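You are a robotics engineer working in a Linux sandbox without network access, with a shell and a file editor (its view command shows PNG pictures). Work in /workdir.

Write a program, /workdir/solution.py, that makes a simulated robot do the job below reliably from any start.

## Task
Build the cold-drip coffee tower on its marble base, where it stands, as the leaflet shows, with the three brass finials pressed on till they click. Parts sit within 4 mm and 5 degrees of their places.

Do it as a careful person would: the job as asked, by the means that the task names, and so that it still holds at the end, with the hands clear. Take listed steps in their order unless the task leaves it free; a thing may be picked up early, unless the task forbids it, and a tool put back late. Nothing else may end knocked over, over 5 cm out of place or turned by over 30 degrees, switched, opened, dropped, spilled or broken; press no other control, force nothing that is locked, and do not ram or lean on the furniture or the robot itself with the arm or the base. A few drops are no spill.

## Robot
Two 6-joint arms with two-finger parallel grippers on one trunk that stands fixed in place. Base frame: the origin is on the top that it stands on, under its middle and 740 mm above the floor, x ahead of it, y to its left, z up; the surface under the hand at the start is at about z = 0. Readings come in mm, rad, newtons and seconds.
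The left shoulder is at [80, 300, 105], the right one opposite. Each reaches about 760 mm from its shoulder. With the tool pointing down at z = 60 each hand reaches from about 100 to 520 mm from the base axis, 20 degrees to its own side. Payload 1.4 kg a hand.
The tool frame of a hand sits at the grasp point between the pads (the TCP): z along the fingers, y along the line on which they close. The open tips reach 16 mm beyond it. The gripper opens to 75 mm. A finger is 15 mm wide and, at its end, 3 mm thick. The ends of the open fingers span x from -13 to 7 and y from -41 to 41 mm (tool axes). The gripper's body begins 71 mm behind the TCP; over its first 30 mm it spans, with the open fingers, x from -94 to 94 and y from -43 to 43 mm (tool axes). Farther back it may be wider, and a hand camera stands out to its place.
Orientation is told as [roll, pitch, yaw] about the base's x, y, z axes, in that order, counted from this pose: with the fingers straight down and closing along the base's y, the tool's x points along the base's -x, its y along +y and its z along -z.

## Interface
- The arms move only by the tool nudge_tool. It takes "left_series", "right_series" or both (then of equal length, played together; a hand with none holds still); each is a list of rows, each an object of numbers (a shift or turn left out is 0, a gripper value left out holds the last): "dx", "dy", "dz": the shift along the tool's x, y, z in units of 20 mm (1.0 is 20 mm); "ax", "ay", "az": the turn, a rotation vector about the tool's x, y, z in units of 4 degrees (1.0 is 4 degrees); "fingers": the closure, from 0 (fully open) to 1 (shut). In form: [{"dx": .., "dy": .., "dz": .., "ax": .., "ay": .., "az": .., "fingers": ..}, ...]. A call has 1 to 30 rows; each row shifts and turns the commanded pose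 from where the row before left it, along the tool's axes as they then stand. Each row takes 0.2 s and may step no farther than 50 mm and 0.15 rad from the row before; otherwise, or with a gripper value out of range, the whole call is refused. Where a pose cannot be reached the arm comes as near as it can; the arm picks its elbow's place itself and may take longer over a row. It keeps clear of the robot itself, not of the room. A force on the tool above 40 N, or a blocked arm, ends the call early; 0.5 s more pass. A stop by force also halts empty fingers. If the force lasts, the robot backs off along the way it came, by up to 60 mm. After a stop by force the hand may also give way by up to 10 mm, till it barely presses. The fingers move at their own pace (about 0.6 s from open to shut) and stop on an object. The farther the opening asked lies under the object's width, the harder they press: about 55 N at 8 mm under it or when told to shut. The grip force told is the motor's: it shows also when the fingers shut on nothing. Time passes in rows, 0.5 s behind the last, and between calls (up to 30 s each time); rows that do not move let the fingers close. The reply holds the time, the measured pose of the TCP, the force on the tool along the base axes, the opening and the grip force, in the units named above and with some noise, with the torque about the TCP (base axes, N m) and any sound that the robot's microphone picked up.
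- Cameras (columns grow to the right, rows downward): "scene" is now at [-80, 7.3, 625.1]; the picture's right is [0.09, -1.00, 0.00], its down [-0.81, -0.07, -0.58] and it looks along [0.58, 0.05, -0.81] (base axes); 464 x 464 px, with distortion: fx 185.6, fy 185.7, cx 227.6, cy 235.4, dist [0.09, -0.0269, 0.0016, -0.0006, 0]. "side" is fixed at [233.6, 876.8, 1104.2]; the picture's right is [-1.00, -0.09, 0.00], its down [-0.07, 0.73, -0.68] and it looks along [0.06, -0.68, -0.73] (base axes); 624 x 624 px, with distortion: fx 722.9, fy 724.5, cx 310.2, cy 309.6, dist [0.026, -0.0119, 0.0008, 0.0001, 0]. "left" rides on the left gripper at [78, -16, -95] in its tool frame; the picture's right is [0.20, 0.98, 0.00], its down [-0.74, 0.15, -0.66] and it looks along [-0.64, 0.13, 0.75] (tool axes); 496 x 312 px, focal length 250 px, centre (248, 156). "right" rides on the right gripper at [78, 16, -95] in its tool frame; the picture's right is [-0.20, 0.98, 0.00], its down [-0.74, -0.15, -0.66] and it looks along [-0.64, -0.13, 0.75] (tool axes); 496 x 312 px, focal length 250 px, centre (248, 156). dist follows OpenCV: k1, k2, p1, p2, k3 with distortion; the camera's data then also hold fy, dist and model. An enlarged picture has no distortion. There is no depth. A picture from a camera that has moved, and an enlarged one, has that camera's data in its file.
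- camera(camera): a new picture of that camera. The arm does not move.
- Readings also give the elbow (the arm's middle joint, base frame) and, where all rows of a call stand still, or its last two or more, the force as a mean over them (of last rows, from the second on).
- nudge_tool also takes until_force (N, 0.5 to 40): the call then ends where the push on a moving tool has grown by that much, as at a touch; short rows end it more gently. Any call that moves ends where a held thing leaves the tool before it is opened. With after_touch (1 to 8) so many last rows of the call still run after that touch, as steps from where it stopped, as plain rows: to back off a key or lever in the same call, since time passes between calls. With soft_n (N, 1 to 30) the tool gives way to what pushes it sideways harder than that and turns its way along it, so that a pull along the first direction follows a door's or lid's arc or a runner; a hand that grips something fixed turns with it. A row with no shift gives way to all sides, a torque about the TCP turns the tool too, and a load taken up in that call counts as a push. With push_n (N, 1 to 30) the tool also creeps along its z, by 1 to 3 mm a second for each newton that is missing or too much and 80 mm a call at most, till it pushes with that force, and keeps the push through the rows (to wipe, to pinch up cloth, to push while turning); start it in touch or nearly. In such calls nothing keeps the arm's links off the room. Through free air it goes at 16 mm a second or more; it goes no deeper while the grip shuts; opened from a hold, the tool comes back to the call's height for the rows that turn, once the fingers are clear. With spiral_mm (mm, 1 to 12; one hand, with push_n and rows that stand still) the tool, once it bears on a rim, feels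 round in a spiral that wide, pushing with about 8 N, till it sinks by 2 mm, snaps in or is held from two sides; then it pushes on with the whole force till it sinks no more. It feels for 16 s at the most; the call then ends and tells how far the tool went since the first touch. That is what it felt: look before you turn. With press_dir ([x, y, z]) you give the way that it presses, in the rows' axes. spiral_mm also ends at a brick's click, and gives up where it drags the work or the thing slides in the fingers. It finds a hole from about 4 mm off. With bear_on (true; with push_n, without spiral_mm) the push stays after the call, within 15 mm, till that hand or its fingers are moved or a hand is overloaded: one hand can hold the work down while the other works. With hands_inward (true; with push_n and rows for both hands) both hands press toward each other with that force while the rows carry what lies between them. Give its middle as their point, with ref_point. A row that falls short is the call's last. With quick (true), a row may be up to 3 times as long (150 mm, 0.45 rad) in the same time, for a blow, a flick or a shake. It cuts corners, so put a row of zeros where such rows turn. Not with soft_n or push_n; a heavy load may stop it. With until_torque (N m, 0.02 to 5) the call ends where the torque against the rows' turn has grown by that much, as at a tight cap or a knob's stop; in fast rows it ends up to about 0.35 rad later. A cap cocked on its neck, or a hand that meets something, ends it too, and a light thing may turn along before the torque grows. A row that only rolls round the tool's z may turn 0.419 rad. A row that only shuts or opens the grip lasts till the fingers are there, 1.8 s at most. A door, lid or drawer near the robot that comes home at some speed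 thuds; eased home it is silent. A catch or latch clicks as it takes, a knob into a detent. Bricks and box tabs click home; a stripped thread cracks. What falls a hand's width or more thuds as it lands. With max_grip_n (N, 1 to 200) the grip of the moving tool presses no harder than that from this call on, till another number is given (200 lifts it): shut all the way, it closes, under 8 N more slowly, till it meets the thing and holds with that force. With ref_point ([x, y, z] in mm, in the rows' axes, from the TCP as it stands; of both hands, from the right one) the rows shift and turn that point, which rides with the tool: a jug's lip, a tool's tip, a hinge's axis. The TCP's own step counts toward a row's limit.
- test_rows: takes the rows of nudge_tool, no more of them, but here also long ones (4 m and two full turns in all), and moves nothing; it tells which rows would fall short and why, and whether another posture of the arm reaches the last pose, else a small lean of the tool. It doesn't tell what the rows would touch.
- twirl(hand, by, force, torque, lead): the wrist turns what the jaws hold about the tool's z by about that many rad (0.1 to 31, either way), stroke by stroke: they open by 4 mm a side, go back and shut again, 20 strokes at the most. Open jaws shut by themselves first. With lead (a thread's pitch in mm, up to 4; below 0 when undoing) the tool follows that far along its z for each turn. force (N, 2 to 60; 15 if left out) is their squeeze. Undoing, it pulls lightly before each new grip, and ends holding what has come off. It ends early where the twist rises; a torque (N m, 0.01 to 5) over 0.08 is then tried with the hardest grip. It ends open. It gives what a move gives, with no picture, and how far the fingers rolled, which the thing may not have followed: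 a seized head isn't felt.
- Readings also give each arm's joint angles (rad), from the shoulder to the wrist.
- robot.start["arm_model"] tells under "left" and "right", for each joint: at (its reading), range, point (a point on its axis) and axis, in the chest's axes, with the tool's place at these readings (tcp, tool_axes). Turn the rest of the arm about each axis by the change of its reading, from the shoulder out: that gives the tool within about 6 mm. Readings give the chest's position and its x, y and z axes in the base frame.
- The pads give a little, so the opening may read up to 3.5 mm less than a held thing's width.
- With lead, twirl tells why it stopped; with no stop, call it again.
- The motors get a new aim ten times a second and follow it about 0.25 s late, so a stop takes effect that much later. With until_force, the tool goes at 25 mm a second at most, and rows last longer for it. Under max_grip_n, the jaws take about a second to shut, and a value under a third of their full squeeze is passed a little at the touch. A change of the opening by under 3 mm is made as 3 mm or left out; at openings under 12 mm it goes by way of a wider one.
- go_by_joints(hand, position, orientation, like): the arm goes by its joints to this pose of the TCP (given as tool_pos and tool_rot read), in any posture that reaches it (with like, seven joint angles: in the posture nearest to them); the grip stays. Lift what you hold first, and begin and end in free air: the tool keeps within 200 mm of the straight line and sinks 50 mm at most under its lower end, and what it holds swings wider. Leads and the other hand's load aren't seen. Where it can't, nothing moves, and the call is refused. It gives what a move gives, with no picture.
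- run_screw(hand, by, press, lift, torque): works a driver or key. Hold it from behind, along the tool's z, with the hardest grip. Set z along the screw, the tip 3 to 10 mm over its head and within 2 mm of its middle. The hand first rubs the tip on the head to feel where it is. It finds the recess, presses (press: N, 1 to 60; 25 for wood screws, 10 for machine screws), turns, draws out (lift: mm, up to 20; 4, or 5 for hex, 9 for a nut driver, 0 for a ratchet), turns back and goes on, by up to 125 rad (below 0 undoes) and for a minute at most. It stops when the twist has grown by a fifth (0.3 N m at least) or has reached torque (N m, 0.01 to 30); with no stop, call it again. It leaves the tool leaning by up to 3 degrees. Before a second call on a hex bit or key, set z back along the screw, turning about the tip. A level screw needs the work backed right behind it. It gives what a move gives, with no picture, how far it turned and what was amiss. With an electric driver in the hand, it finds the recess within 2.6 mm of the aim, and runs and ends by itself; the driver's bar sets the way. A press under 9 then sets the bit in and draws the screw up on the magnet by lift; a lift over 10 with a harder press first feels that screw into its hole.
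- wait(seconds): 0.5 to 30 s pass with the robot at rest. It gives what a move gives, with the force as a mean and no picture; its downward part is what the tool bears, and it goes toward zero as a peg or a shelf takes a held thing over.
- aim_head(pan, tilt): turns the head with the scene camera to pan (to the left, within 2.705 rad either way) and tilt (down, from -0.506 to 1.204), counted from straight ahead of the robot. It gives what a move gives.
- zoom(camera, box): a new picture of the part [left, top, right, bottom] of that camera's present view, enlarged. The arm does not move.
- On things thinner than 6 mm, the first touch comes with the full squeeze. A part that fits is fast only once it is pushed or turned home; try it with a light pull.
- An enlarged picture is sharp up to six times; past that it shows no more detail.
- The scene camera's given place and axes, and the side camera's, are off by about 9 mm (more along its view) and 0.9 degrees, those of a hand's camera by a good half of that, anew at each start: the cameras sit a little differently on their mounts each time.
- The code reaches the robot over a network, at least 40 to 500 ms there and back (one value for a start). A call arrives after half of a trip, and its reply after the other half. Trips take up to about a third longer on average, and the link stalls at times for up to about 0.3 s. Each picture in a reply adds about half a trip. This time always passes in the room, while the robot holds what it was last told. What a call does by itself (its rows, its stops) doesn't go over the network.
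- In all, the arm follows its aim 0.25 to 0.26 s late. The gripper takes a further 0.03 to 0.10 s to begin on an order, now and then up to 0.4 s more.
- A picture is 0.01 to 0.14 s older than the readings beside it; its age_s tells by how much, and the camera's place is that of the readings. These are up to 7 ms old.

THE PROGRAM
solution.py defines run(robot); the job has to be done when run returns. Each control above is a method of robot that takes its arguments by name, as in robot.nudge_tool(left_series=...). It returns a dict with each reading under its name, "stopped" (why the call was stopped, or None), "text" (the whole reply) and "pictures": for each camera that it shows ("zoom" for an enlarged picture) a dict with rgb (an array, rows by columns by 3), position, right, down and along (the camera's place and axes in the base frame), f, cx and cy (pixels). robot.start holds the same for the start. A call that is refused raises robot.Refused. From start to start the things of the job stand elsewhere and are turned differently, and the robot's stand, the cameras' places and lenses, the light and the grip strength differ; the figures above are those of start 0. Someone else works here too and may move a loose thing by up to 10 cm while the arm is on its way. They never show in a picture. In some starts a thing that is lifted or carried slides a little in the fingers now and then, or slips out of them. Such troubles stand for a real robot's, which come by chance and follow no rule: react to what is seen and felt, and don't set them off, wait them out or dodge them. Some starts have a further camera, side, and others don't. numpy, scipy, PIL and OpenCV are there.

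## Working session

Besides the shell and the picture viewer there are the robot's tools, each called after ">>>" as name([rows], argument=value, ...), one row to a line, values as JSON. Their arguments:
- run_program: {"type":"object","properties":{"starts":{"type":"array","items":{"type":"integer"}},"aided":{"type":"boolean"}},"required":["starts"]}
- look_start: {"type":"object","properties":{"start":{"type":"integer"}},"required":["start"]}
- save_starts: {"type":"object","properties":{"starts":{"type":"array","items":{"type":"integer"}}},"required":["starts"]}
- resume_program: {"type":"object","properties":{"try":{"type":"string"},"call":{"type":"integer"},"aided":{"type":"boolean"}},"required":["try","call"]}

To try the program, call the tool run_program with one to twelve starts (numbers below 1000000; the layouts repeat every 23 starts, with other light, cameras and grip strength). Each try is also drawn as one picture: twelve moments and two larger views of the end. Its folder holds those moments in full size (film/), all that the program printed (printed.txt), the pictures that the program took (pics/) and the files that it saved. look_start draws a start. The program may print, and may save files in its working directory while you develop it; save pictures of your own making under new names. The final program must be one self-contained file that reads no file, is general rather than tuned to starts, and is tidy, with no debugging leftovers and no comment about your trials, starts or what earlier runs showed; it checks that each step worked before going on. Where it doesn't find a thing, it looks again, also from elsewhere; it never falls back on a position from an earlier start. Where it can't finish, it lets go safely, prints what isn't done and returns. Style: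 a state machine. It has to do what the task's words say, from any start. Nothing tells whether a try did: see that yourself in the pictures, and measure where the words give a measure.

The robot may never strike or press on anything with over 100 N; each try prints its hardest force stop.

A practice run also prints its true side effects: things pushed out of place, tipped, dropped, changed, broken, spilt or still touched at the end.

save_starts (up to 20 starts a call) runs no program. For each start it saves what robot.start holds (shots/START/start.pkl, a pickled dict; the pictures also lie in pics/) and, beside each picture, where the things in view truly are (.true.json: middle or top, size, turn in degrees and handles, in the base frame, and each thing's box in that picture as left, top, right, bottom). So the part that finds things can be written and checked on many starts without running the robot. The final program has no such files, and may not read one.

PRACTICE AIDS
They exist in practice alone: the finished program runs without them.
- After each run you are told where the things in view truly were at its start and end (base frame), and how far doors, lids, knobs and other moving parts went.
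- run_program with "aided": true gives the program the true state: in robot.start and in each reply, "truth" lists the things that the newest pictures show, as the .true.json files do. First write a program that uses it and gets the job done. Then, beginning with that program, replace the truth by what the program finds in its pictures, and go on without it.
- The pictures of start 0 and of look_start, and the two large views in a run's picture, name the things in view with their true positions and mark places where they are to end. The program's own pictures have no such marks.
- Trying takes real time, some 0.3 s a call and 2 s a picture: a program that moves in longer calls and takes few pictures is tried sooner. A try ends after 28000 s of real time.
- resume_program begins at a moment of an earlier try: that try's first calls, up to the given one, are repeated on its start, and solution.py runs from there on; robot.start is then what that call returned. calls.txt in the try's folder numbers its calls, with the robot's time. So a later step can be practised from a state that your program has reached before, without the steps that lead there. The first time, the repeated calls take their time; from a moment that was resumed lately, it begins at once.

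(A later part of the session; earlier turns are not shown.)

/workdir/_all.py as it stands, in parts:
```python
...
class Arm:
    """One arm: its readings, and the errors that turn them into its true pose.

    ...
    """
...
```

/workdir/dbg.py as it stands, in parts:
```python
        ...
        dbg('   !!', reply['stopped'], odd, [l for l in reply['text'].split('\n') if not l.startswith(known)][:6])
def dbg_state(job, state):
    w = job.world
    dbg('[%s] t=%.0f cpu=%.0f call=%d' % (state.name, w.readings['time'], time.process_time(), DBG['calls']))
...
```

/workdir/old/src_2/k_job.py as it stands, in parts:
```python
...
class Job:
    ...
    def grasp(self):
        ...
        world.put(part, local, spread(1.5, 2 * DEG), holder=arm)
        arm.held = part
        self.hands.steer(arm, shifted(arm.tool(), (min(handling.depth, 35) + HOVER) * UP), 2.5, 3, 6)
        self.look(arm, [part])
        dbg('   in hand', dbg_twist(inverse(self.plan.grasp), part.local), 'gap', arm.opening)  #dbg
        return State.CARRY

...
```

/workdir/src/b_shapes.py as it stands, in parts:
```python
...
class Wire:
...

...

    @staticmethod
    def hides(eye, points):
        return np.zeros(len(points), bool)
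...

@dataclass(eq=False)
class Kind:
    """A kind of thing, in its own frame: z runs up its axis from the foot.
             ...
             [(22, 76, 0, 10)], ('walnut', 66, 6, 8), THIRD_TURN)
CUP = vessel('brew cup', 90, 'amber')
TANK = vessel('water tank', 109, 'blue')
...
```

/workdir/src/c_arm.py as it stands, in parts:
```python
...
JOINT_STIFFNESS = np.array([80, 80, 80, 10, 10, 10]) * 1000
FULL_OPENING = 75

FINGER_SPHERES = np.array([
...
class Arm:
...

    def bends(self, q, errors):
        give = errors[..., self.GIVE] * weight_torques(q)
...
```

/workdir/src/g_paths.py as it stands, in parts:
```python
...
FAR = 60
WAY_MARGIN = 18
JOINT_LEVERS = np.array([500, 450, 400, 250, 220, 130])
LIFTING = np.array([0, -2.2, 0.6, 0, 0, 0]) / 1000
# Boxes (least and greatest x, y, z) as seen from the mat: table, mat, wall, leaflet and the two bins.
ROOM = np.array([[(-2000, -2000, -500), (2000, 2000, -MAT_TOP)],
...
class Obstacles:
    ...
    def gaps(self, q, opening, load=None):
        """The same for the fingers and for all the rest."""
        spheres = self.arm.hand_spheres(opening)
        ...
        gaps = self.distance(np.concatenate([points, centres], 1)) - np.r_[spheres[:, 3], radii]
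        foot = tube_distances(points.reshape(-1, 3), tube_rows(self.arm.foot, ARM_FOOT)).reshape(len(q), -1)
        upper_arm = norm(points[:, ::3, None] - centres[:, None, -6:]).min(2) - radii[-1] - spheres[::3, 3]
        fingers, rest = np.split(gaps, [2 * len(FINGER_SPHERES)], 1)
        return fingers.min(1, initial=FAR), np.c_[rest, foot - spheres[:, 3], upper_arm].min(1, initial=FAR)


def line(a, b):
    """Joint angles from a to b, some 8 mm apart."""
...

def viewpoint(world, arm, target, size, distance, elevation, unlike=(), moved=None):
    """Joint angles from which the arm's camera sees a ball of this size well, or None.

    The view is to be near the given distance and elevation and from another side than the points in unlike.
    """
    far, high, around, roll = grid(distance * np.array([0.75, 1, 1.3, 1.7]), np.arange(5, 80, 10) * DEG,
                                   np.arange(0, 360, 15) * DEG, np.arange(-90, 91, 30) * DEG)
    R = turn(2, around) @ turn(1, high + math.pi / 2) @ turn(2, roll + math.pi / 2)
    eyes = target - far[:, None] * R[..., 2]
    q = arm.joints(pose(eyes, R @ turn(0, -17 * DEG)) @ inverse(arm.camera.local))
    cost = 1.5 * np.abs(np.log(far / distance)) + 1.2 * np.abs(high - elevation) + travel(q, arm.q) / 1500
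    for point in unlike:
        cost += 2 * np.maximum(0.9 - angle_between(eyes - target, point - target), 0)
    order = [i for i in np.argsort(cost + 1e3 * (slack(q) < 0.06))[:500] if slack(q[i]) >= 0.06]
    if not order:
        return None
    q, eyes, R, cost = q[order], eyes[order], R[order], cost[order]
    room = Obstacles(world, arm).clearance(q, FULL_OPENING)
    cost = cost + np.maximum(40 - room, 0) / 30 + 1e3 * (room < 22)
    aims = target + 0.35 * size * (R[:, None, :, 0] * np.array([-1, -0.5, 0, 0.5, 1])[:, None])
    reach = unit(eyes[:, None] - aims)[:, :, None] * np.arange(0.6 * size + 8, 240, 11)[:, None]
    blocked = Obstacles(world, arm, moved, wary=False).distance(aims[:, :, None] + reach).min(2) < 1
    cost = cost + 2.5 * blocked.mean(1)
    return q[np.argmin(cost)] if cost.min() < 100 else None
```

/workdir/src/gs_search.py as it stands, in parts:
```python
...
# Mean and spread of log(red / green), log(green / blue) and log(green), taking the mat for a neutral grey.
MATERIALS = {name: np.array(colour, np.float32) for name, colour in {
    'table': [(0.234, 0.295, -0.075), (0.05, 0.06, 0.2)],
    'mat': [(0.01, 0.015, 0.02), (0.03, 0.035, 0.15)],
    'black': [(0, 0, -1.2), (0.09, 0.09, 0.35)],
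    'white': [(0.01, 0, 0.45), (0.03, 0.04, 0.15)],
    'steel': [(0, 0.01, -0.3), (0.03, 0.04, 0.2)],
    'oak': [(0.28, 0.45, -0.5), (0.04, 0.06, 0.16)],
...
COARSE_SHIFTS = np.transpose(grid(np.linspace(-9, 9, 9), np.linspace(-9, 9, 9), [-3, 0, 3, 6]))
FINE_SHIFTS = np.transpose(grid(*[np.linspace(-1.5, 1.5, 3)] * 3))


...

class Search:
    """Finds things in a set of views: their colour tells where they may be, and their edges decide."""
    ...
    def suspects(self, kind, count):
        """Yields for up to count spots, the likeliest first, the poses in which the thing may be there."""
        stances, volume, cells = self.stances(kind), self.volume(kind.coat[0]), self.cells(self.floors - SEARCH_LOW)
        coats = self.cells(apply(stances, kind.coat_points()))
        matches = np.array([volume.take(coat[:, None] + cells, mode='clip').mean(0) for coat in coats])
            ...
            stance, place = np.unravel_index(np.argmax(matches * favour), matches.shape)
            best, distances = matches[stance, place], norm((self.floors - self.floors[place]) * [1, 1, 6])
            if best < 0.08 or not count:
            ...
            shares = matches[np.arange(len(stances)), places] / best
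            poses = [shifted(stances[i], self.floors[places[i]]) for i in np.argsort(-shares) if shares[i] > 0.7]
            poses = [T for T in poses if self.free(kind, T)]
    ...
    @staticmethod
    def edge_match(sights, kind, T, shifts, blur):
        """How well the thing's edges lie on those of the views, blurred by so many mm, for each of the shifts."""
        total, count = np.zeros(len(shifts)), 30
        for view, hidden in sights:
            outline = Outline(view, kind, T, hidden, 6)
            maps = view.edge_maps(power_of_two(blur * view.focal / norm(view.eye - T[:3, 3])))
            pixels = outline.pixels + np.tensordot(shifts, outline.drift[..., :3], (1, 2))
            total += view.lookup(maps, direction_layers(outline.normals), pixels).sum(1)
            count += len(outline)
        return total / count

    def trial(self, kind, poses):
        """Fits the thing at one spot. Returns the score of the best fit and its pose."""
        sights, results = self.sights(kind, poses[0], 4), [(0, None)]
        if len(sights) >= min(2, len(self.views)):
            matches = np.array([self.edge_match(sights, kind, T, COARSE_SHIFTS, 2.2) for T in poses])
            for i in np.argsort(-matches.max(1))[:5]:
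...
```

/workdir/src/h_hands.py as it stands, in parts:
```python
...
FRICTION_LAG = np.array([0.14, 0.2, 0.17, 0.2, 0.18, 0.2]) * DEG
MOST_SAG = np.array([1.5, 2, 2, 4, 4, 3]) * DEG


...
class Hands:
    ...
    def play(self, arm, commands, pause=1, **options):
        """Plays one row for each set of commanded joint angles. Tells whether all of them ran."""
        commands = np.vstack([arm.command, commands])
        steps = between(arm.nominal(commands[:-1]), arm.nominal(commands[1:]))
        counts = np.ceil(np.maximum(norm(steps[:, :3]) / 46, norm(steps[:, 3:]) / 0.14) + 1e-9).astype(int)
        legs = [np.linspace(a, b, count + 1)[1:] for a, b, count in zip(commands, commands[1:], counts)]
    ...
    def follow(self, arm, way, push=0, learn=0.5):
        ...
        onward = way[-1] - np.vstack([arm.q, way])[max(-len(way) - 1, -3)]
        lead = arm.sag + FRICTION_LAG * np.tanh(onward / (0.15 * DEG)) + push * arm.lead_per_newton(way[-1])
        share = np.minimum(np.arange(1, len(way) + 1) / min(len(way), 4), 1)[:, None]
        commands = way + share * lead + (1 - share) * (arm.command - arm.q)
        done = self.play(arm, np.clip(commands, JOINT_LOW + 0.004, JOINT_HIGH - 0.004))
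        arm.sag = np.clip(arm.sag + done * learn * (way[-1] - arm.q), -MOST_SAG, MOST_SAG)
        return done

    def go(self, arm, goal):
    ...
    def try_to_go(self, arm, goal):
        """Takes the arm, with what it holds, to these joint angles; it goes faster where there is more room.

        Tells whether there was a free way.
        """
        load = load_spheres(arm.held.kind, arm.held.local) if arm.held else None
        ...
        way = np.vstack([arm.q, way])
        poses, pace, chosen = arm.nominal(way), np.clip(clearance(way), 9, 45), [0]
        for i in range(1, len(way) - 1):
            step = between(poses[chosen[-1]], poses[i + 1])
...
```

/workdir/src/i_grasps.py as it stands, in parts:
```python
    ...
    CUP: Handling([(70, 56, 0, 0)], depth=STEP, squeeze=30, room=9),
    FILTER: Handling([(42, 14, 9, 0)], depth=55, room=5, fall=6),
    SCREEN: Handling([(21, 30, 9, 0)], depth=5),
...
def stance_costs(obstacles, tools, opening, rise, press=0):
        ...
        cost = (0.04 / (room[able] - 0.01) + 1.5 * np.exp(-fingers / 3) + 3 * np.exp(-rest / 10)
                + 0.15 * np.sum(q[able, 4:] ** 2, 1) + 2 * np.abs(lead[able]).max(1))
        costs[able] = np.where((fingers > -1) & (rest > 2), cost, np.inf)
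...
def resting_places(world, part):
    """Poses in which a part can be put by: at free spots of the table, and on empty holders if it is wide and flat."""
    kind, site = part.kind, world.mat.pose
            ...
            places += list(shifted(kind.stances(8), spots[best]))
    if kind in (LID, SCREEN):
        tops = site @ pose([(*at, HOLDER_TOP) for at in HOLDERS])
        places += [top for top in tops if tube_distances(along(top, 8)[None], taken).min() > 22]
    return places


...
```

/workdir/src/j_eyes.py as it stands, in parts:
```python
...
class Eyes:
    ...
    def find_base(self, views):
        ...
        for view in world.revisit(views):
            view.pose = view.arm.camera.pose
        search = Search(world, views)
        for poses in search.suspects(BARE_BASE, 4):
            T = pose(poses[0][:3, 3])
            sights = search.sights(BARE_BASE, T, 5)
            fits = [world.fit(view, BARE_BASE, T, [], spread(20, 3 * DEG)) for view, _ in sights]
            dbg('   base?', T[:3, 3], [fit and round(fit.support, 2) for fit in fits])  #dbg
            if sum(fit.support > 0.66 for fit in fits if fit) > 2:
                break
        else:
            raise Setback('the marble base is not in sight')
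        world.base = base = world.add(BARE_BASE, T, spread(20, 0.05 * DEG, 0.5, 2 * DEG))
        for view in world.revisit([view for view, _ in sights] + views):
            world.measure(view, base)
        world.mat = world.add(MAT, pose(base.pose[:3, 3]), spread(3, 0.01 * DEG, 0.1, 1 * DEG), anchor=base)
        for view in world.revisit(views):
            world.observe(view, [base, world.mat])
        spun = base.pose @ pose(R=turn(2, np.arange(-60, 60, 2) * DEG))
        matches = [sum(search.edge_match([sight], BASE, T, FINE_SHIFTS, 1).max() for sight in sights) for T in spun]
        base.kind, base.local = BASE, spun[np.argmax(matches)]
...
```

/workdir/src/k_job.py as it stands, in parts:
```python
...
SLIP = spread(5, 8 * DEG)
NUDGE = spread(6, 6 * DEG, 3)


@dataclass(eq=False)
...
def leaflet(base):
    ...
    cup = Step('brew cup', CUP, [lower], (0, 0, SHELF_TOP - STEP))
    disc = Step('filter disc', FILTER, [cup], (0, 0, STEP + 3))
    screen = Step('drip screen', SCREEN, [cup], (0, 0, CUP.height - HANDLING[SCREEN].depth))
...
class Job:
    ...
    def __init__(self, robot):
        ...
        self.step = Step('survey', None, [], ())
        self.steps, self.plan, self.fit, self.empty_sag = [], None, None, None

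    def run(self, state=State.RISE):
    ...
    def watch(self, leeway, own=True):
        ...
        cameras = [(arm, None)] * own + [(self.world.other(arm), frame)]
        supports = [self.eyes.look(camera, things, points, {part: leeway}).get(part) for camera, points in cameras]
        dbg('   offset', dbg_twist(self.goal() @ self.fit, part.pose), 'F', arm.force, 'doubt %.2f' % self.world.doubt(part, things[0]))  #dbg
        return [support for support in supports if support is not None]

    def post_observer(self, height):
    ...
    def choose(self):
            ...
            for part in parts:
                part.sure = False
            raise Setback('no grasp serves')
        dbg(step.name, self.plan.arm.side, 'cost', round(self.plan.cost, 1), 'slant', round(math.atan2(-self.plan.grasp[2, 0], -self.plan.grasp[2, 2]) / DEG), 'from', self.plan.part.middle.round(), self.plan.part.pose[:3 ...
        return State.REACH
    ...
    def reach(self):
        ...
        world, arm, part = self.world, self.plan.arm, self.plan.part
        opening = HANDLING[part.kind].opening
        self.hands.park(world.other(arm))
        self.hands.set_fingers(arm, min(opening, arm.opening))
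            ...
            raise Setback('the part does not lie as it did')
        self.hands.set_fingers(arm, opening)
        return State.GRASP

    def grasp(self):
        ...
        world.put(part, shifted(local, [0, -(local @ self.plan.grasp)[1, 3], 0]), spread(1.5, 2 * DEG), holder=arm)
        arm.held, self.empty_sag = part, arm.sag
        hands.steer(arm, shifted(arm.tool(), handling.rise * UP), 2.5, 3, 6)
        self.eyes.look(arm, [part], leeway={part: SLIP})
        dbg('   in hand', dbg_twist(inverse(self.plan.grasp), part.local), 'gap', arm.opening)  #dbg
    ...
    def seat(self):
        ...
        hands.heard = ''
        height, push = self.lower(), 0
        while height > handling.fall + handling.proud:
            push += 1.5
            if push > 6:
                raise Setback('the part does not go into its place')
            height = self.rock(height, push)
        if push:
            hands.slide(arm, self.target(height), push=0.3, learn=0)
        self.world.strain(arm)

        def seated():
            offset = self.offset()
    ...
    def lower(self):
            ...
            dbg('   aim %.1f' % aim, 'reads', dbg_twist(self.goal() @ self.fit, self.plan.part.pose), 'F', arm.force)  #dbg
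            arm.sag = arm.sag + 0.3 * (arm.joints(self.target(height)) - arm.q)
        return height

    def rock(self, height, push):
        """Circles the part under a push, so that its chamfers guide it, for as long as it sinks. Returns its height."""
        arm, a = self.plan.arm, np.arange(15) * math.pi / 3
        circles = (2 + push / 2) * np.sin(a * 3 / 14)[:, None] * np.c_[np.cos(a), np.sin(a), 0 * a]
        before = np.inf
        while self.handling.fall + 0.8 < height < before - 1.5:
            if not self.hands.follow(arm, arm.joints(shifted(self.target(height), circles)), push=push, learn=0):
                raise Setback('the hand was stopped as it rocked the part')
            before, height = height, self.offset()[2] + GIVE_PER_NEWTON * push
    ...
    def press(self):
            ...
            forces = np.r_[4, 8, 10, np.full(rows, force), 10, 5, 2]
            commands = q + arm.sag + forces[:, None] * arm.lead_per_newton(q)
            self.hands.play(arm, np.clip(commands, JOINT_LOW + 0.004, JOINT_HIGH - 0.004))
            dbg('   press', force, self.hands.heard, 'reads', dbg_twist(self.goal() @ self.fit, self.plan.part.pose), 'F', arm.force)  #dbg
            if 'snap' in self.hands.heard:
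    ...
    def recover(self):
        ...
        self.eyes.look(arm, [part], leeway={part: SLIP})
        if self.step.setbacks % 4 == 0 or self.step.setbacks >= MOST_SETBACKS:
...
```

```bash
cd /workdir && cat > t31.py <<'E'
exec(open('t23.py').read().split("if __name__")[0])
job,st=sload('runs/018_start44/state_769.pkl'); world=job.world
arm=world.other(job.plan.arm); target=job.goal()[:3,3]+25*UP; distance=200
t=time.process_time()
far, high, around, roll, aside,down = grid(distance * np.array([0.75, 1, 1.3, 1.7,2.2]), np.arange(5, 80, 10) * DEG, np.arange(0, 360, 15) * DEG, np.arange(-90, 91, 30) * DEG, np.array([-25,0,25])*DEG,np.array([-17,-25,0])*DEG)
R = turn(2, around) @ turn(1, high + math.pi / 2) @ turn(2, roll + math.pi / 2)
eyes = target - far[:, None] * R[..., 2]
q = arm.joints(pose(eyes, R @ turn(1,aside)@ turn(0, down)) @ inverse(arm.camera.local))
ok=slack(q)>=0.06; print(ok.sum(),time.process_time()-t)
room=Obstacles(world, arm).clearance(q[ok], FULL_OPENING);print(time.process_time()-t)
out=norm(chain(q[ok])[3][:,:2,3])
a=np.c_[far[ok],high[ok]/DEG,around[ok]/DEG,roll[ok]/DEG,aside[ok]/DEG,down[ok]/DEG,room,out].round()
print((room>22).sum()); print(a[room>22][:60])
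print(arm.q,Obstacles(world, arm).clearance(arm.q[None], FULL_OPENING))
E
python t31.py | head -70
```

```text
3314 0.2884321500000001
1.426705878
121
[[150.   5. 330. -90. -25. -25.  30. 216.]
 [150.  15. 315. -90. -25. -25.  31. 278.]
 [150.  15. 315. -90.   0. -25.  23. 282.]
 [150.  25. 315. -90. -25. -25.  31. 284.]
 [150.  25. 315. -90.   0. -25.  26. 289.]
 [150.  35. 300. -90. -25. -25.  35. 344.]
 [150.  35. 315. -90. -25. -25.  26. 293.]
 [150.  35. 315. -90.   0. -25.  24. 299.]
 [150.  35. 315. -60. -25. -25.  25. 303.]
 [200.   5. 255.  30.  25. -17.  27. 265.]
 [200.   5. 270.   0.  25. -17.  31. 279.]
 [200.   5. 270.   0.  25. -25.  36. 274.]
 [200.   5. 270.  30.  25. -25.  22. 210.]
 [200.   5. 285.   0.  25. -25.  23. 221.]
 [200.   5. 300. -30.  25. -17.  30. 253.]
 [200.   5. 300. -30.  25. -25.  36. 239.]
 [200.   5. 315. -90.   0. -25.  35. 258.]
 [200.   5. 315. -90.  25. -25.  46. 261.]
 [200.   5. 315. -60.  25. -17.  28. 249.]
 [200.   5. 315. -60.  25. -25.  40. 236.]
 [200.   5. 330. -90.   0. -25.  24. 189.]
 [200.   5. 330. -90.  25. -25.  32. 195.]
 [200.  15. 300. -30.  25. -25.  30. 250.]
 [200.  15. 315. -90.   0. -25.  33. 261.]
 [200.  15. 315. -60.  25. -25.  38. 246.]
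 [200.  15. 330. -90. -25. -25.  27. 190.]
 [200.  15. 330. -90.   0. -25.  24. 195.]
 [200.  15. 330. -90.  25. -25.  26. 201.]
 [200.  25. 315. -90. -25. -25.  44. 263.]
 [200.  25. 315. -90.   0. -25.  31. 267.]
 [200.  25. 330. -90. -25. -25.  33. 199.]
 [200.  25. 330. -90.   0. -25.  24. 204.]
 [200.  35. 315. -90. -25. -17.  23. 284.]
 [200.  35. 315. -90. -25. -25.  43. 273.]
 [200.  45. 315. -90. -25. -25.  43. 285.]
 [200.  55. 330. -90. -25. -17.  24. 268.]
 [200.  55. 330. -90. -25. -25.  29. 253.]
 [200.  65.   0. -90. -25. -25.  23. 198.]
 [200.  65. 345. -90. -25. -17.  24. 252.]
 [200.  65. 345. -90. -25. -25.  28. 237.]
 [260.   5. 255.  60.  25.   0.  58. 249.]
 [260.   5. 270.  30.  25. -17.  60. 230.]
 [260.   5. 270.  30.  25.   0.  41. 233.]
 [260.   5. 270.  60.  25.   0.  41. 186.]
 [260.   5. 270.  90.  25.   0.  59. 168.]
 [260.   5. 285.   0.  25. -17.  60. 231.]
 [260.   5. 285.   0.  25. -25.  60. 225.]
 [260.   5. 285.  30.   0.   0.  31. 163.]
 [260.   5. 285.  30.  25. -17.  52. 163.]
 [260.   5. 285.  30.  25. -25.  58. 161.]
 [260.   5. 285.  30.  25.   0.  25. 178.]
 [260.   5. 285.  60.   0.   0.  25. 118.]
 [260.   5. 285.  60.  25. -17.  44. 118.]
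 [260.   5. 285.  60.  25.   0.  23. 126.]
 [260.   5. 285.  90.   0.   0.  27. 106.]
 [260.   5. 285.  90.  25.   0.  40. 105.]
 [260.   5. 300.   0.  25. -17.  45. 167.]
 [260.   5. 300.   0.  25. -25.  56. 157.]
 [260.   5. 300.  90.  25. -25.  39.  39.]
 [260.   5. 315. -30.  25. -17.  51. 174.]]
[ 0.   -0.29  1.52  1.33 -0.    0.02] [30.5]
```

```bash
cd /workdir && cat > t33.py <<'E'
exec(open('t23.py').read().split("if __name__")[0])
KINDS={k.name:k for k in (BASE,MAT,CARAFE,LONG_POST,SHORT_POST,SHELF,CUP,TANK,FILTER,SCREEN,LID,FINIAL)}
def vload(f):
    d=pickle.load(open(f,'rb')); w=World(d['readings'])
    for a,(q,e,o) in zip(w.arms,d['arms']): a.q,a.errors,a.opening=q,e,o
    w.flags={}
    for name,T,held,meas in d['things']:
        b=Body(KINDS[name],T,None); w.things.append(b); w.flags[b]=(held,meas)
    arm=[a for a in w.arms if a.side==d['side']][0]
    v=View(arm,w.other(arm),d['readings'],dict(d['pic'],rgb=cv2.imdecode(d['png'],1))); v.pose=d['pose']
    return w,v
HOLES=Kind('holes',SHELF.shape[1:])
def curve(w,v,t,blur=1):
    spins=np.arange(-60,60,2)
    sight=[(v,w.hidden_test(v))]
    return spins,np.array([Search.edge_match(sight,HOLES,t.pose@pose(R=turn(2,s*DEG)),np.zeros((1,3)),blur)[0] for s in spins])
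if __name__=='__main__':
  for run in sys.argv[1:]:
    state=None;step=''
    for l in open('runs/018_start%s/log.txt'%run):
        if l[0]=='[': state=l.split(']')[0][1:]
        if ' cost ' in l: step=l[:11]
        if l.startswith('   v') and 'shelf' in step and state in('REACH','GRASP','CARRY','SEAT'):
            w,v=vload('runs/018_start%s/%s.pkl'%(run,l.split()[0]))
            sh=[t for t in w.things if t.kind is SHELF]
            t=min(sh,key=lambda t:min(norm(t.middle-a.tool()[:3,3]) for a in w.arms)-1000*w.flags[t][0])
            t0=time.process_time(); s,c=curve(w,v,t); b=np.argmax(c)
            print(run,step,state,l.split()[0],v.arm.side[0],'best',s[b],'%.1f'%c[b],'at0 %.1f'%c[29:32].max(),'second %.1f'%c[np.abs((s-s[b]+60)%120-60)>7].max(),'cpu %.1f'%(time.process_time()-t0))
E
python t33.py 23 29 | head -70
```

```text
23 lower shelf REACH v068 l best 0 13.4 at0 13.4 second 1.3 cpu 0.5
23 lower shelf GRASP v069 l best 0 10.9 at0 10.9 second 2.1 cpu 0.5
23 lower shelf GRASP v070 l best 0 8.3 at0 8.3 second 3.9 cpu 0.5
23 lower shelf CARRY v071 l best 0 8.0 at0 8.0 second 3.4 cpu 0.5
23 lower shelf CARRY v072 r best 0 8.1 at0 8.1 second 0.6 cpu 0.5
23 lower shelf SEAT v073 l best 0 8.0 at0 8.0 second 3.4 cpu 0.5
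23 lower shelf SEAT v074 r best 0 8.5 at0 8.5 second 0.5 cpu 0.5
23 lower shelf SEAT v075 l best -2 3.4 at0 3.4 second 3.3 cpu 0.5
23 lower shelf SEAT v076 r best -2 5.2 at0 5.2 second 2.2 cpu 0.5
23 upper shelf REACH v149 l best 10 14.5 at0 0.2 second 0.9 cpu 0.5
23 upper shelf GRASP v150 l best 10 12.3 at0 4.1 second 4.6 cpu 0.5
23 upper shelf GRASP v151 l best 10 13.5 at0 6.5 second 6.5 cpu 0.4
23 upper shelf CARRY v152 l best 10 14.2 at0 7.8 second 7.8 cpu 0.5
23 upper shelf CARRY v153 r best 10 16.0 at0 2.7 second 2.7 cpu 0.5
23 upper shelf SEAT v154 l best 10 13.3 at0 7.6 second 7.6 cpu 0.5
23 upper shelf SEAT v155 r best 10 17.2 at0 1.5 second 1.6 cpu 0.5
23 upper shelf CARRY v157 l best 8 14.3 at0 8.5 second 8.3 cpu 0.4
23 upper shelf CARRY v158 r best 10 11.8 at0 -2.8 second 1.2 cpu 0.4
23 upper shelf SEAT v159 l best 8 13.8 at0 7.3 second 8.5 cpu 0.4
23 upper shelf SEAT v160 r best 10 12.4 at0 -2.6 second 1.2 cpu 0.4
23 upper shelf CARRY v162 l best 8 13.0 at0 8.3 second 7.9 cpu 0.4
23 upper shelf CARRY v163 r best 8 11.3 at0 9.2 second 10.1 cpu 0.5
23 upper shelf SEAT v164 l best 8 13.7 at0 8.0 second 7.3 cpu 0.4
23 upper shelf SEAT v165 r best 8 14.1 at0 12.5 second 10.5 cpu 0.4
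23 upper shelf CARRY v167 l best 10 13.8 at0 7.6 second 7.6 cpu 0.5
23 upper shelf CARRY v168 r best 26 11.2 at0 10.4 second 10.4 cpu 0.5
23 upper shelf SEAT v169 l best 10 14.4 at0 7.5 second 7.5 cpu 0.5
23 upper shelf SEAT v170 r best 16 6.7 at0 6.5 second 6.5 cpu 0.5
23 upper shelf CARRY v172 l best 10 9.2 at0 4.1 second 4.9 cpu 0.5
23 upper shelf SEAT v173 l best 8 12.1 at0 6.7 second 7.7 cpu 0.5
23 upper shelf SEAT v174 r best -60 0.0 at0 0.0 second 0.0 cpu 0.4
23 upper shelf SEAT v175 l best 10 10.6 at0 5.0 second 6.0 cpu 0.4
23 upper shelf SEAT v176 r best -60 0.0 at0 0.0 second 0.0 cpu 0.5
23 upper shelf REACH v179 l best 0 14.0 at0 14.0 second 2.1 cpu 0.5
23 upper shelf GRASP v180 l best 0 16.5 at0 16.5 second 1.7 cpu 0.5
23 upper shelf GRASP v181 l best 0 15.1 at0 15.1 second 7.8 cpu 0.5
23 upper shelf CARRY v182 l best 0 16.6 at0 16.6 second 9.2 cpu 0.5
23 upper shelf CARRY v183 r best 0 18.7 at0 18.7 second 2.1 cpu 0.4
23 upper shelf SEAT v184 l best 0 16.3 at0 16.3 second 8.3 cpu 0.4
23 upper shelf SEAT v185 r best 0 18.2 at0 18.2 second 2.0 cpu 0.4
23 upper shelf SEAT v186 l best 0 7.2 at0 7.2 second 5.6 cpu 0.5
23 upper shelf SEAT v187 r best 0 14.0 at0 14.0 second 1.7 cpu 0.5
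29 lower shelf REACH v072 l best 0 14.7 at0 14.7 second 2.3 cpu 0.5
29 lower shelf GRASP v073 l best 0 10.7 at0 10.7 second 2.8 cpu 0.5
29 lower shelf GRASP v074 l best 0 7.8 at0 7.8 second 3.8 cpu 0.5
29 lower shelf CARRY v075 l best 0 7.5 at0 7.5 second 4.0 cpu 0.5
29 lower shelf CARRY v076 r best 0 8.3 at0 8.3 second 0.3 cpu 0.5
29 lower shelf SEAT v077 l best 0 7.5 at0 7.5 second 4.4 cpu 0.4
29 lower shelf SEAT v078 r best 0 8.6 at0 8.6 second 0.5 cpu 0.4
29 lower shelf CARRY v080 l best -2 7.6 at0 7.6 second 4.3 cpu 0.5
29 lower shelf CARRY v081 r best 0 9.0 at0 9.0 second 6.1 cpu 0.4
29 lower shelf SEAT v082 l best -2 7.6 at0 7.6 second 4.1 cpu 0.4
29 lower shelf SEAT v083 r best -2 10.7 at0 10.7 second 6.9 cpu 0.5
29 lower shelf SEAT v084 l best -2 4.6 at0 4.6 second 4.0 cpu 0.5
29 lower shelf SEAT v085 r best 0 7.5 at0 7.5 second 2.7 cpu 0.5
29 upper shelf REACH v161 r best 0 16.2 at0 16.2 second 1.1 cpu 0.4
29 upper shelf GRASP v162 r best 0 13.6 at0 13.6 second 4.4 cpu 0.4
29 upper shelf GRASP v163 r best -44 19.8 at0 13.9 second 18.8 cpu 0.4
29 upper shelf CARRY v164 r best -46 18.5 at0 12.9 second 17.2 cpu 0.4
29 upper shelf CARRY v165 l best 0 16.8 at0 16.8 second 1.3 cpu 0.4
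29 upper shelf CARRY v166 l best 0 15.4 at0 15.4 second 3.4 cpu 0.4
29 upper shelf SEAT v167 r best 32 10.4 at0 8.5 second 9.7 cpu 0.4
29 upper shelf SEAT v168 l best 0 18.2 at0 18.2 second 1.4 cpu 0.4
29 upper shelf SEAT v169 r best 38 9.6 at0 5.7 second 9.2 cpu 0.4
29 upper shelf SEAT v170 l best 0 11.4 at0 11.4 second 0.8 cpu 0.5
```

```bash
cd /workdir && (python t33.py 24 26 27 30 31 > /tmp/a.txt & python t33.py 36 38 41 43 44 > /tmp/b.txt; wait); cat /tmp/a.txt /tmp/b.txt | awk '$4=="REACH" || ($8!=0 && $9>2*$13 && $9>4)'
```

```text
24 lower shelf REACH v086 r best 0 20.5 at0 20.5 second 1.0 cpu 0.4
24 upper shelf REACH v167 r best 0 18.7 at0 18.7 second 1.4 cpu 0.4
26 lower shelf REACH v068 l best 0 13.1 at0 13.1 second 2.8 cpu 0.4
26 upper shelf REACH v149 r best 0 15.3 at0 15.3 second 2.6 cpu 0.5
27 lower shelf REACH v088 l best 0 17.3 at0 17.3 second 2.3 cpu 0.5
27 upper shelf REACH v167 l best 0 13.2 at0 13.2 second 1.2 cpu 0.5
30 lower shelf REACH v068 l best 0 17.9 at0 17.9 second 3.5 cpu 0.5
30 upper shelf REACH v149 r best 0 18.2 at0 18.2 second 1.8 cpu 0.4
31 lower shelf REACH v068 r best 0 20.9 at0 20.9 second 0.7 cpu 0.5
31 upper shelf REACH v150 r best 0 16.0 at0 16.0 second 1.9 cpu 0.4
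36 lower shelf REACH v068 l best 0 17.9 at0 17.9 second 1.3 cpu 0.4
36 upper shelf REACH v161 l best 0 16.6 at0 16.6 second 0.6 cpu 0.5
38 lower shelf REACH v068 l best 0 19.6 at0 19.6 second 2.2 cpu 0.4
38 upper shelf REACH v151 l best 0 18.3 at0 18.3 second 1.7 cpu 0.4
41 lower shelf REACH v083 l best 0 17.2 at0 17.2 second 1.2 cpu 0.4
41 upper shelf REACH v258 l best 0 23.7 at0 23.7 second 0.8 cpu 0.5
43 lower shelf REACH v072 l best 0 17.6 at0 17.6 second 1.9 cpu 0.4
43 upper shelf REACH v156 r best 0 15.7 at0 15.7 second 1.0 cpu 0.4
44 lower shelf REACH v092 l best 0 21.0 at0 21.0 second 1.5 cpu 0.5
44 upper shelf REACH v178 l best 0 15.8 at0 15.8 second 2.4 cpu 0.4
```

```bash
cd /workdir && cat > /tmp/edit1.py <<'E'
import re
def sub(f,a,b,n=1):
    s=open('src/'+f).read(); assert s.count(a)>=1,(f,a); assert n==0 or s.count(a)==n,(f,a,s.count(a)); open('src/'+f,'w').write(s.replace(a,b))
# shapes
sub('b_shapes.py',"CUP = vessel(","SHELF_HOLES = Kind('small holes', SHELF.shape[1:])\nCUP = vessel(")
# arm: sag as a twist
sub('c_arm.py','''    def bends(self, q, errors):''','''    def displaced(self, q, x):
        """The joint angles, within their ranges, that twist the tool by x from its pose at q."""
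        T = twist(self.nominal(np.clip(q, JOINT_LOW, JOINT_HIGH)), x)
        return np.clip(unchain(inverse(self.foot) @ T), JOINT_LOW + 0.004, JOINT_HIGH - 0.004)

    def learn_sag(self, q, share):
        """Adds to the sag, a twist of the tool, a share of how far the arm has stayed off these joint angles."""
        self.sag = np.clip(self.sag + share * between(self.nominal(self.q), self.nominal(q)), *SAG_RANGE)

    def bends(self, q, errors):''')
sub('c_arm.py',"FULL_OPENING = 75\n","SAG_RANGE = np.array([(-6, -6, -4, -2.5, -2.5, -2), (6, 6, 16, 2.5, 2.5, 2)]) * np.repeat([1, DEG], 3)\nFULL_OPENING = 75\n")
sub('h_hands.py',"MOST_SAG = np.array([1.5, 2, 2, 4, 4, 3]) * DEG\n","")
sub('h_hands.py','''        lead = arm.sag + FRICTION_LAG * np.tanh(onward / (0.15 * DEG)) + push * arm.lead_per_newton(way[-1])
        share = np.minimum(np.arange(1, len(way) + 1) / min(len(way), 4), 1)[:, None]
        commands = way + share * lead + (1 - share) * (arm.command - arm.q)
        done = self.play(arm, np.clip(commands, JOINT_LOW + 0.004, JOINT_HIGH - 0.004))
        arm.sag = np.clip(arm.sag + done * learn * (way[-1] - arm.q), -MOST_SAG, MOST_SAG)
        return done
''','''        lead = FRICTION_LAG * np.tanh(onward / (0.15 * DEG)) + push * arm.lead_per_newton(way[-1])
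        share = np.minimum(np.arange(1, len(way) + 1) / min(len(way), 4), 1)[:, None]
        trail = between(arm.nominal(arm.q), arm.nominal(arm.command))
        done = self.play(arm, arm.displaced(way + share * lead, share * arm.sag + (1 - share) * trail))
        arm.learn_sag(way[-1], done * learn)
        return done
''')
sub('h_hands.py','''        """Takes the arm, with what it holds, to these joint angles; it goes faster where there is more room.

        Tells whether there was a free way.
        """''','''        """Takes the arm, with what it holds, to these joint angles. Tells whether there was a free way.

        The arm cuts corners, so it goes slowly round them and where there is little room.
        """''')
sub('h_hands.py','''        poses, pace, chosen = arm.nominal(way), np.clip(clearance(way), 9, 45), [0]
''','''        legs = np.diff(way, axis=0) * JOINT_LEVERS
        bends = np.pad(angle_between(legs[:-1], legs[1:]), 1)
        poses, pace, chosen = arm.nominal(way), np.clip(clearance(way) / (1 + 1.5 * bends), 9, 45), [0]
''')
sub('h_hands.py','''        commands = np.vstack([arm.command, commands])
''','''        commands = np.vstack([arm.command, commands])
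        DBG['rows'] = (arm.side, commands)  #dbg
''')
# own body
sub('g_paths.py','''        foot = tube_distances(points.reshape(-1, 3), tube_rows(self.arm.foot, ARM_FOOT)).reshape(len(q), -1)
        upper_arm = norm(points[:, ::3, None] - centres[:, None, -6:]).min(2) - radii[-1] - spheres[::3, 3]
        fingers, rest = np.split(gaps, [2 * len(FINGER_SPHERES)], 1)
        return fingers.min(1, initial=FAR), np.c_[rest, foot - spheres[:, 3], upper_arm].min(1, initial=FAR)
''','''        foot = tube_distances(points.reshape(-1, 3), tube_rows(self.arm.foot, ARM_FOOT)).reshape(len(q), -1)
        upper_arm = np.min([norm(points - centres[:, k, None]) for k in range(-6, 0)], 0) - radii[-1]
        itself = np.minimum(foot, upper_arm) - spheres[:, 3] - SELF_MARGIN
        off_axis = norm(chain(q)[3][:, :2, 3]) - DEAD_ZONE
        fingers, rest = np.split(gaps, [2 * len(FINGER_SPHERES)], 1)
        return fingers.min(1, initial=FAR), np.c_[rest, itself, off_axis].min(1, initial=FAR)
''')
sub('g_paths.py','''        """The same for the fingers and for all the rest."""''','''        """The same for the fingers and for all the rest, which also keeps off the arm itself and off its axis."""''')
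sub('g_paths.py',"WAY_MARGIN = 18\n","WAY_MARGIN = 18\nSELF_MARGIN = 28\nDEAD_ZONE = 105\n")
s=open('src/g_paths.py').read()
i=s.index('def viewpoint(')
s=s[:i]+'''def viewpoint(world, arm, target, size, distance, elevation, unlike=(), moved=None):
    """Joint angles from which the arm's camera sees a ball of this size well, or None.

    The view is to be near the given distance and elevation and from another side than the points in unlike.
    The ball shows clear of the fingers, and off to one side only where that is much better.
    """
    far, high, around, roll, aside = grid(distance * np.array([0.75, 1, 1.3, 1.7]), np.arange(5, 80, 10) * DEG,
                                          np.arange(0, 360, 15) * DEG, np.arange(-90, 91, 30) * DEG, [0, -0.4, 0.4])
    R = turn(2, around) @ turn(1, high + math.pi / 2) @ turn(2, roll + math.pi / 2)
    eyes = target - far[:, None] * R[..., 2]
    q = arm.joints(pose(eyes, R @ turn(1, aside) @ turn(0, -0.3 - 0.25 * np.abs(aside))) @ inverse(arm.camera.local))
    costs = (1.5 * np.abs(np.log(far / distance)) + 1.2 * np.abs(high - elevation) + 2.5 * np.abs(aside)
             + travel(q, arm.q) / 1500)
    for point in unlike:
        costs += 2 * np.maximum(0.9 - angle_between(eyes - target, point - target), 0)
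    able = np.flatnonzero(slack(q) >= 0.06)
    able = able[np.argsort(costs[able])]
    obstacles, screens = Obstacles(world, arm), Obstacles(world, arm, moved, wary=False)
    least, best = np.inf, None
    for first in range(0, len(able), 150):
        some = able[first:first + 150]
        if costs[some[0]] > least:
            break
        room = obstacles.clearance(q[some], FULL_OPENING)
        aims = target + 0.35 * size * R[some, None, :, 0] * np.linspace(-1, 1, 5)[:, None]
        rays = unit(eyes[some, None] - aims)[:, :, None] * np.arange(0.6 * size + 8, 240, 11)[:, None]
        blocked = screens.distance(aims[:, :, None] + rays).min(2) < 1
        totals = np.where(room > 22, costs[some] + np.maximum(40 - room, 0) / 30 + 2.5 * blocked.mean(1), np.inf)
        if totals.min() < least:
            least, best = totals.min(), q[some[np.argmin(totals)]]
    return best


'''
open('src/g_paths.py','w').write(s)
# edge_match as a function
s=open('src/gs_search.py').read()
i=s.index('    @staticmethod\n    def edge_match'); j=s.index('    def trial(')
s=s[:i]+s[j:]
s=s.replace('self.edge_match(','edge_match(').replace("FINE_SHIFTS = np.transpose(grid(*[np.linspace(-1.5, 1.5, 3)] * 3))\n","")
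open('src/gs_search.py','w').write(s)
sub('d_view.py','''@dataclass
class Fit:''','''def edge_match(sights, kind, T, shifts, blur):
    """How well a thing's edges lie on those of the views, blurred by so many mm, for each of the shifts."""
    total, count = np.zeros(len(shifts)), 30
    for view, hidden in sights:
        outline = Outline(view, kind, T, hidden, 6)
        maps = view.edge_maps(power_of_two(blur * view.focal / norm(view.eye - T[:3, 3])))
        pixels = outline.pixels + np.tensordot(shifts, outline.drift[..., :3], (1, 2))
        total += view.lookup(maps, direction_layers(outline.normals), pixels).sum(1)
        count += len(outline)
    return total / count


@dataclass
class Fit:''')
sub('d_view.py',"np.float32)\n\n\nclass View:","np.float32)\nFINE_SHIFTS = np.transpose(grid(*[np.linspace(-1.5, 1.5, 3)] * 3))\nFINE_SPINS = np.arange(-60, 60, 2) * DEG\n\n\nclass View:")
sub('j_eyes.py','''np.arange(-60, 60, 2) * DEG))
        matches = [sum(search.edge_match(''','''FINE_SPINS))
        matches = [sum(edge_match(''')
sub('e_world.py','''            view.pose = view.arm.camera.pose
        return fit and fit.support
''','''            view.pose = view.arm.camera.pose
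            if body.kind is SHELF and leeway is not None and not body.holder:
                self.respin(view, body)
        return fit and fit.support

    def respin(self, view, shelf):
        """Turns a shelf if its small holes, which count for little in its outline, clearly show elsewhere."""
        sights, spins = [(view, self.hidden_test(view))], pose(R=turn(2, FINE_SPINS))
        matches = np.array([edge_match(sights, SHELF_HOLES, T, np.zeros((1, 3)), 1)[0] for T in shelf.pose @ spins])
        best = np.argmax(matches)
        if abs(FINE_SPINS[best]) > 3 * DEG and matches[best] > max(7, 2.5 * np.roll(matches, -best)[4:-3].max()):
            dbg('   RESPIN', FINE_SPINS[best] / DEG, matches[best])  #dbg
            shelf.local = shelf.local @ spins[best]
            self.loosen(shelf, spread(0.5, 3 * DEG))
            self.measure(view, shelf)
''')
# holders
sub('gs_search.py','''class Search:''','''def holder_tops(world, kind):
    """The poses in which a thing of this kind can lie on the holders: it has to be wide and flat."""
    return [world.mat.pose @ pose((*at, HOLDER_TOP)) for at in HOLDERS if kind in (LID, SCREEN)]


class Search:''')
sub('gs_search.py','''        stances, volume, cells = self.stances(kind), self.volume(kind.coat[0]), self.cells(self.floors - SEARCH_LOW)
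''','''        floors = np.vstack([self.floors] + [top[:3, 3] for top in holder_tops(self.world, kind)])
        stances, volume, cells = self.stances(kind), self.volume(kind.coat[0]), self.cells(floors - SEARCH_LOW)
''')
sub('gs_search.py',"norm((self.floors - self.floors[place])","norm((floors - floors[place])")
sub('gs_search.py',"shifted(stances[i], self.floors[places[i]])","shifted(stances[i], floors[places[i]])")
sub('i_grasps.py','''    if kind in (LID, SCREEN):
        tops = site @ pose([(*at, HOLDER_TOP) for at in HOLDERS])
        places += [top for top in tops if tube_distances(along(top, 8)[None], taken).min() > 22]
    return places
''','''    return places + [top for top in holder_tops(world, kind) if tube_distances(along(top, 8)[None], taken).min() > 22]
''')
sub('i_grasps.py','"""Poses in which a part can be put by: at free spots of the table, and on empty holders if it is wide and flat."""','"""Poses in which a part can be put by: at free spots of the table and on empty holders."""')
sub('i_grasps.py',"depth=55, room=5, fall=6","depth=52.5, room=5, fall=4")
sub('i_grasps.py',"+ 0.15 * np.sum(q[able, 4:] ** 2, 1) + 2 *","+ 0.15 * np.sum(q[able, 4:] ** 2, 1) + 0.06 * q[able, 4] ** 8 + 2 *")
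# job
sub('k_job.py',"(0, 0, STEP + 3))","(0, 0, CUP.height - HANDLING[FILTER].depth))")
sub('k_job.py',"NUDGE = spread(6, 6 * DEG, 3)\n","NUDGE = spread(6, 6 * DEG, 3)\nROCKING_PUSHES = (0.75, 1.5, 3, 4.5, 6)\n")
sub('k_job.py','''        self.steps, self.plan, self.fit, self.empty_sag = [], None, None, None
''','''        self.steps, self.plan, self.fit = [], None, None
        self.empty_sag = self.laden_sag = None
''')
sub('k_job.py','''        supports = [self.eyes.look(camera, things, points, {part: leeway}).get(part) for camera, points in cameras]
''','''        looks = [self.eyes.look(camera, things, points, {part: leeway}) for camera, points in cameras]
''')
sub('k_job.py','''        return [support for support in supports if support is not None]
''','''        surroundings = [support for look in looks for thing, support in look.items() if thing is not part]
        if len(surroundings) > 1 and np.mean(surroundings) < ABSENT:
            raise Setback('what is to bear the part is not as it was')
        return [look[part] for look in looks if part in look]
''')
sub('k_job.py','''        opening = HANDLING[part.kind].opening
        self.hands.park''','''        opening, expected = HANDLING[part.kind].opening, part.pose
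        self.hands.park''')
sub('k_job.py','''        self.hands.set_fingers(arm, opening)
        return State.GRASP
''','''        if norm(between(expected, part.pose)[3:]) > 15 * DEG:
            raise Setback('the part is turned otherwise than it seemed')
        self.hands.set_fingers(arm, opening)
        return State.GRASP
''')
sub('k_job.py','''        arm.held, self.empty_sag = part, arm.sag
        hands.steer(arm, shifted(arm.tool(), handling.rise * UP), 2.5, 3, 6)
''','''        arm.held = part
        self.empty_sag = self.laden_sag = arm.sag
        hands.steer(arm, shifted(arm.tool(), handling.rise * UP), 2.5, 3, 6)
        self.laden_sag = arm.sag
''')
sub('k_job.py','''        height, push = self.lower(), 0
        while height > handling.fall + handling.proud:
            push += 1.5
            if push > 6:
                raise Setback('the part does not go into its place')
            height = self.rock(height, push)
        if push:
''','''        height, pushes, push = self.lower(), iter(ROCKING_PUSHES), None
        while height > handling.fall + handling.proud:
            push = next(pushes, None)
            if not push:
                raise Setback('the part does not go into its place')
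            height = self.rock(height, push)
        if push:
''')
sub('k_job.py',"            arm.sag = arm.sag + 0.3 * (arm.joints(self.target(height)) - arm.q)\n","            arm.learn_sag(arm.joints(self.target(height)), 0.3)\n")
sub('k_job.py','''        """Circles the part under a push, so that its chamfers guide it, for as long as it sinks. Returns its height."""
        arm, a = self.plan.arm, np.arange(15) * math.pi / 3
        circles = (2 + push / 2) * np.sin(a * 3 / 14)[:, None] * np.c_[np.cos(a), np.sin(a), 0 * a]
        before = np.inf
        while self.handling.fall + 0.8 < height < before - 1.5:
            if not self.hands.follow(arm, arm.joints(shifted(self.target(height), circles)), push=push, learn=0):
''','''        """Circles the part under a push for as long as it sinks. Returns its height.

        On the seat's mouth a light push lets it slide in wide circles; farther in, its chamfers guide it.
        """
        arm, a = self.plan.arm, np.arange(22) * math.pi / 3
        circles = np.sin(a / 7)[:, None] * np.c_[np.cos(a), np.sin(a), 0 * a]
        before = np.inf
        while self.handling.fall + 0.8 < height < before - 1.5:
            width = 3 + 4 * push if push < 2 and height > self.handling.depth - 2 else 2 + push / 2
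            way = arm.joints(shifted(self.target(height), width * circles))
            if not self.hands.follow(arm, way, push=push, learn=0):
''')
sub('k_job.py','''            commands = q + arm.sag + forces[:, None] * arm.lead_per_newton(q)
            self.hands.play(arm, np.clip(commands, JOINT_LOW + 0.004, JOINT_HIGH - 0.004))
''','''            self.hands.play(arm, arm.displaced(q + forces[:, None] * arm.lead_per_newton(q), arm.sag))
''')
sub('k_job.py','''            part.sure = False
            self.step.setbacks += 1
''','''            part.sure = max(self.watch(NUDGE), default=0) > 0.72
            self.step.setbacks += 1
''')
sub('k_job.py','''        world.strain(arm)
        world.loosen(part, SLIP / 4)
''','''        arm.sag = self.laden_sag
        world.strain(arm)
        world.loosen(part, SLIP / 4)
''')
sub('k_job.py',"self.step.setbacks % 4 == 0","self.step.setbacks % 3 == 0")
E
python /tmp/edit1.py && python - <<'E'
s=open('/workdir/dbg.py').read()
s=s.replace("""[:6])
def dbg_state""","""[:6])
        if 'rows' in DBG:
            with open('rows_%d.pkl' % DBG['calls'], 'wb') as f: pickle.dump((DBG['rows'], [a.q for a in hands.world.arms], reply['text']), f)
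def dbg_state""")
open('/workdir/dbg.py','w').write(s)
s=open('/workdir/t23.py').read()
s=s.replace("""    return DbgUnpickler(open(f,'rb')).load()""","""    job,st=DbgUnpickler(open(f,'rb')).load()
    if not hasattr(job,'laden_sag'):
        for a in job.world.arms: a.sag=between(a.nominal(a.q),a.nominal(a.q+a.sag)).clip(*SAG_RANGE)
        job.empty_sag=job.laden_sag=np.zeros(6)
    return job,st""")
open('/workdir/t23.py','w').write(s)
E
time python fake.py | tail -12
```

```text
The tower is built.
calls 623 time 1569 cpu 57
The tower is built.
calls 42 time 1675 cpu 60
real	1m17.397s
user	0m58.949s
sys	0m0.757s
```

```bash
cd /workdir && cat > t34.py <<'E'
exec(open('fake.py').read().split("if __name__")[0])
import fake_log if False else None
E
cat > t34.py <<'E'
src=open('fake.py').read(); exec(src[:src.rindex("if __name__")])
LOG=[]
def dbg(*a):
    if len(a)>2 and (a[2]=='cost' and (a[3]>3.2 or a[-1] is not False) or a[0]=='SETBACK'): print('  ',*a[:9],'' if a[0]=='SETBACK' or a[-1] is False else 'DETOUR',flush=True)
lib.dbg=dbg
for run in sys.argv[1:]:
    fs=sorted(glob.glob('runs/%s/state_*.pkl'%run),key=lambda f:int(f.split('_')[-1][:-4]))
    print(run,fs[0]); play(fs[0],lambda s:0)
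E
(python t34.py 018_start{23,24,26,27,29,30} > /tmp/a.txt 2>&1 & python t34.py 018_start{31,36,38,41,43,44} > /tmp/b.txt 2>&1; wait); cat /tmp/a.txt /tmp/b.txt | cut -c1-150
```

```text
018_start23 runs/018_start23/state_56.pkl
Traceback (most recent call last):
  File "/workdir/t34.py", line 8, in <module>
    print(run,fs[0]); play(fs[0],lambda s:0)
                      ~~~~^^^^^^^^^^^^^^^^^^
  File "<string>", line 37, in play
  File "/workdir/_all.py", line 1935, in run
    state = getattr(self, state.name.lower())()
  File "/workdir/_all.py", line 2081, in grasp
    hands.steer(arm, start, 3, 2)
    ~~~~~~~~~~~^^^^^^^^^^^^^^^^^^
  File "/workdir/_all.py", line 1445, in steer
    dbg('   steer', error[:3].round(1), (error[3:] / DEG).round(1))  #dbg
    ~~~^^^^^^^^^^^^^^^^^^^^^^^^^^^^^^^^^^^^^^^^^^^^^^^^^^^^^^^^^^^^
  File "/workdir/t34.py", line 4, in dbg
    if len(a)>2 and (a[2]=='cost' and (a[3]>3.2 or a[-1] is not False) or a[0]=='SETBACK'): print('  ',*a[:9],'' if a[0]=='SETBACK' or a[-1] is False 
                     ^^^^^^^^^^^^
ValueError: The truth value of an array with more than one element is ambiguous. Use a.any() or a.all()
018_start31 runs/018_start31/state_56.pkl
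Traceback (most recent call last):
  File "/workdir/t34.py", line 8, in <module>
    print(run,fs[0]); play(fs[0],lambda s:0)
                      ~~~~^^^^^^^^^^^^^^^^^^
  File "<string>", line 37, in play
  File "/workdir/_all.py", line 1935, in run
    state = getattr(self, state.name.lower())()
  File "/workdir/_all.py", line 2081, in grasp
    hands.steer(arm, start, 3, 2)
    ~~~~~~~~~~~^^^^^^^^^^^^^^^^^^
  File "/workdir/_all.py", line 1445, in steer
    dbg('   steer', error[:3].round(1), (error[3:] / DEG).round(1))  #dbg
    ~~~^^^^^^^^^^^^^^^^^^^^^^^^^^^^^^^^^^^^^^^^^^^^^^^^^^^^^^^^^^^^
  File "/workdir/t34.py", line 4, in dbg
    if len(a)>2 and (a[2]=='cost' and (a[3]>3.2 or a[-1] is not False) or a[0]=='SETBACK'): print('  ',*a[:9],'' if a[0]=='SETBACK' or a[-1] is False 
                     ^^^^^^^^^^^^
ValueError: The truth value of an array with more than one element is ambiguous. Use a.any() or a.all()
```

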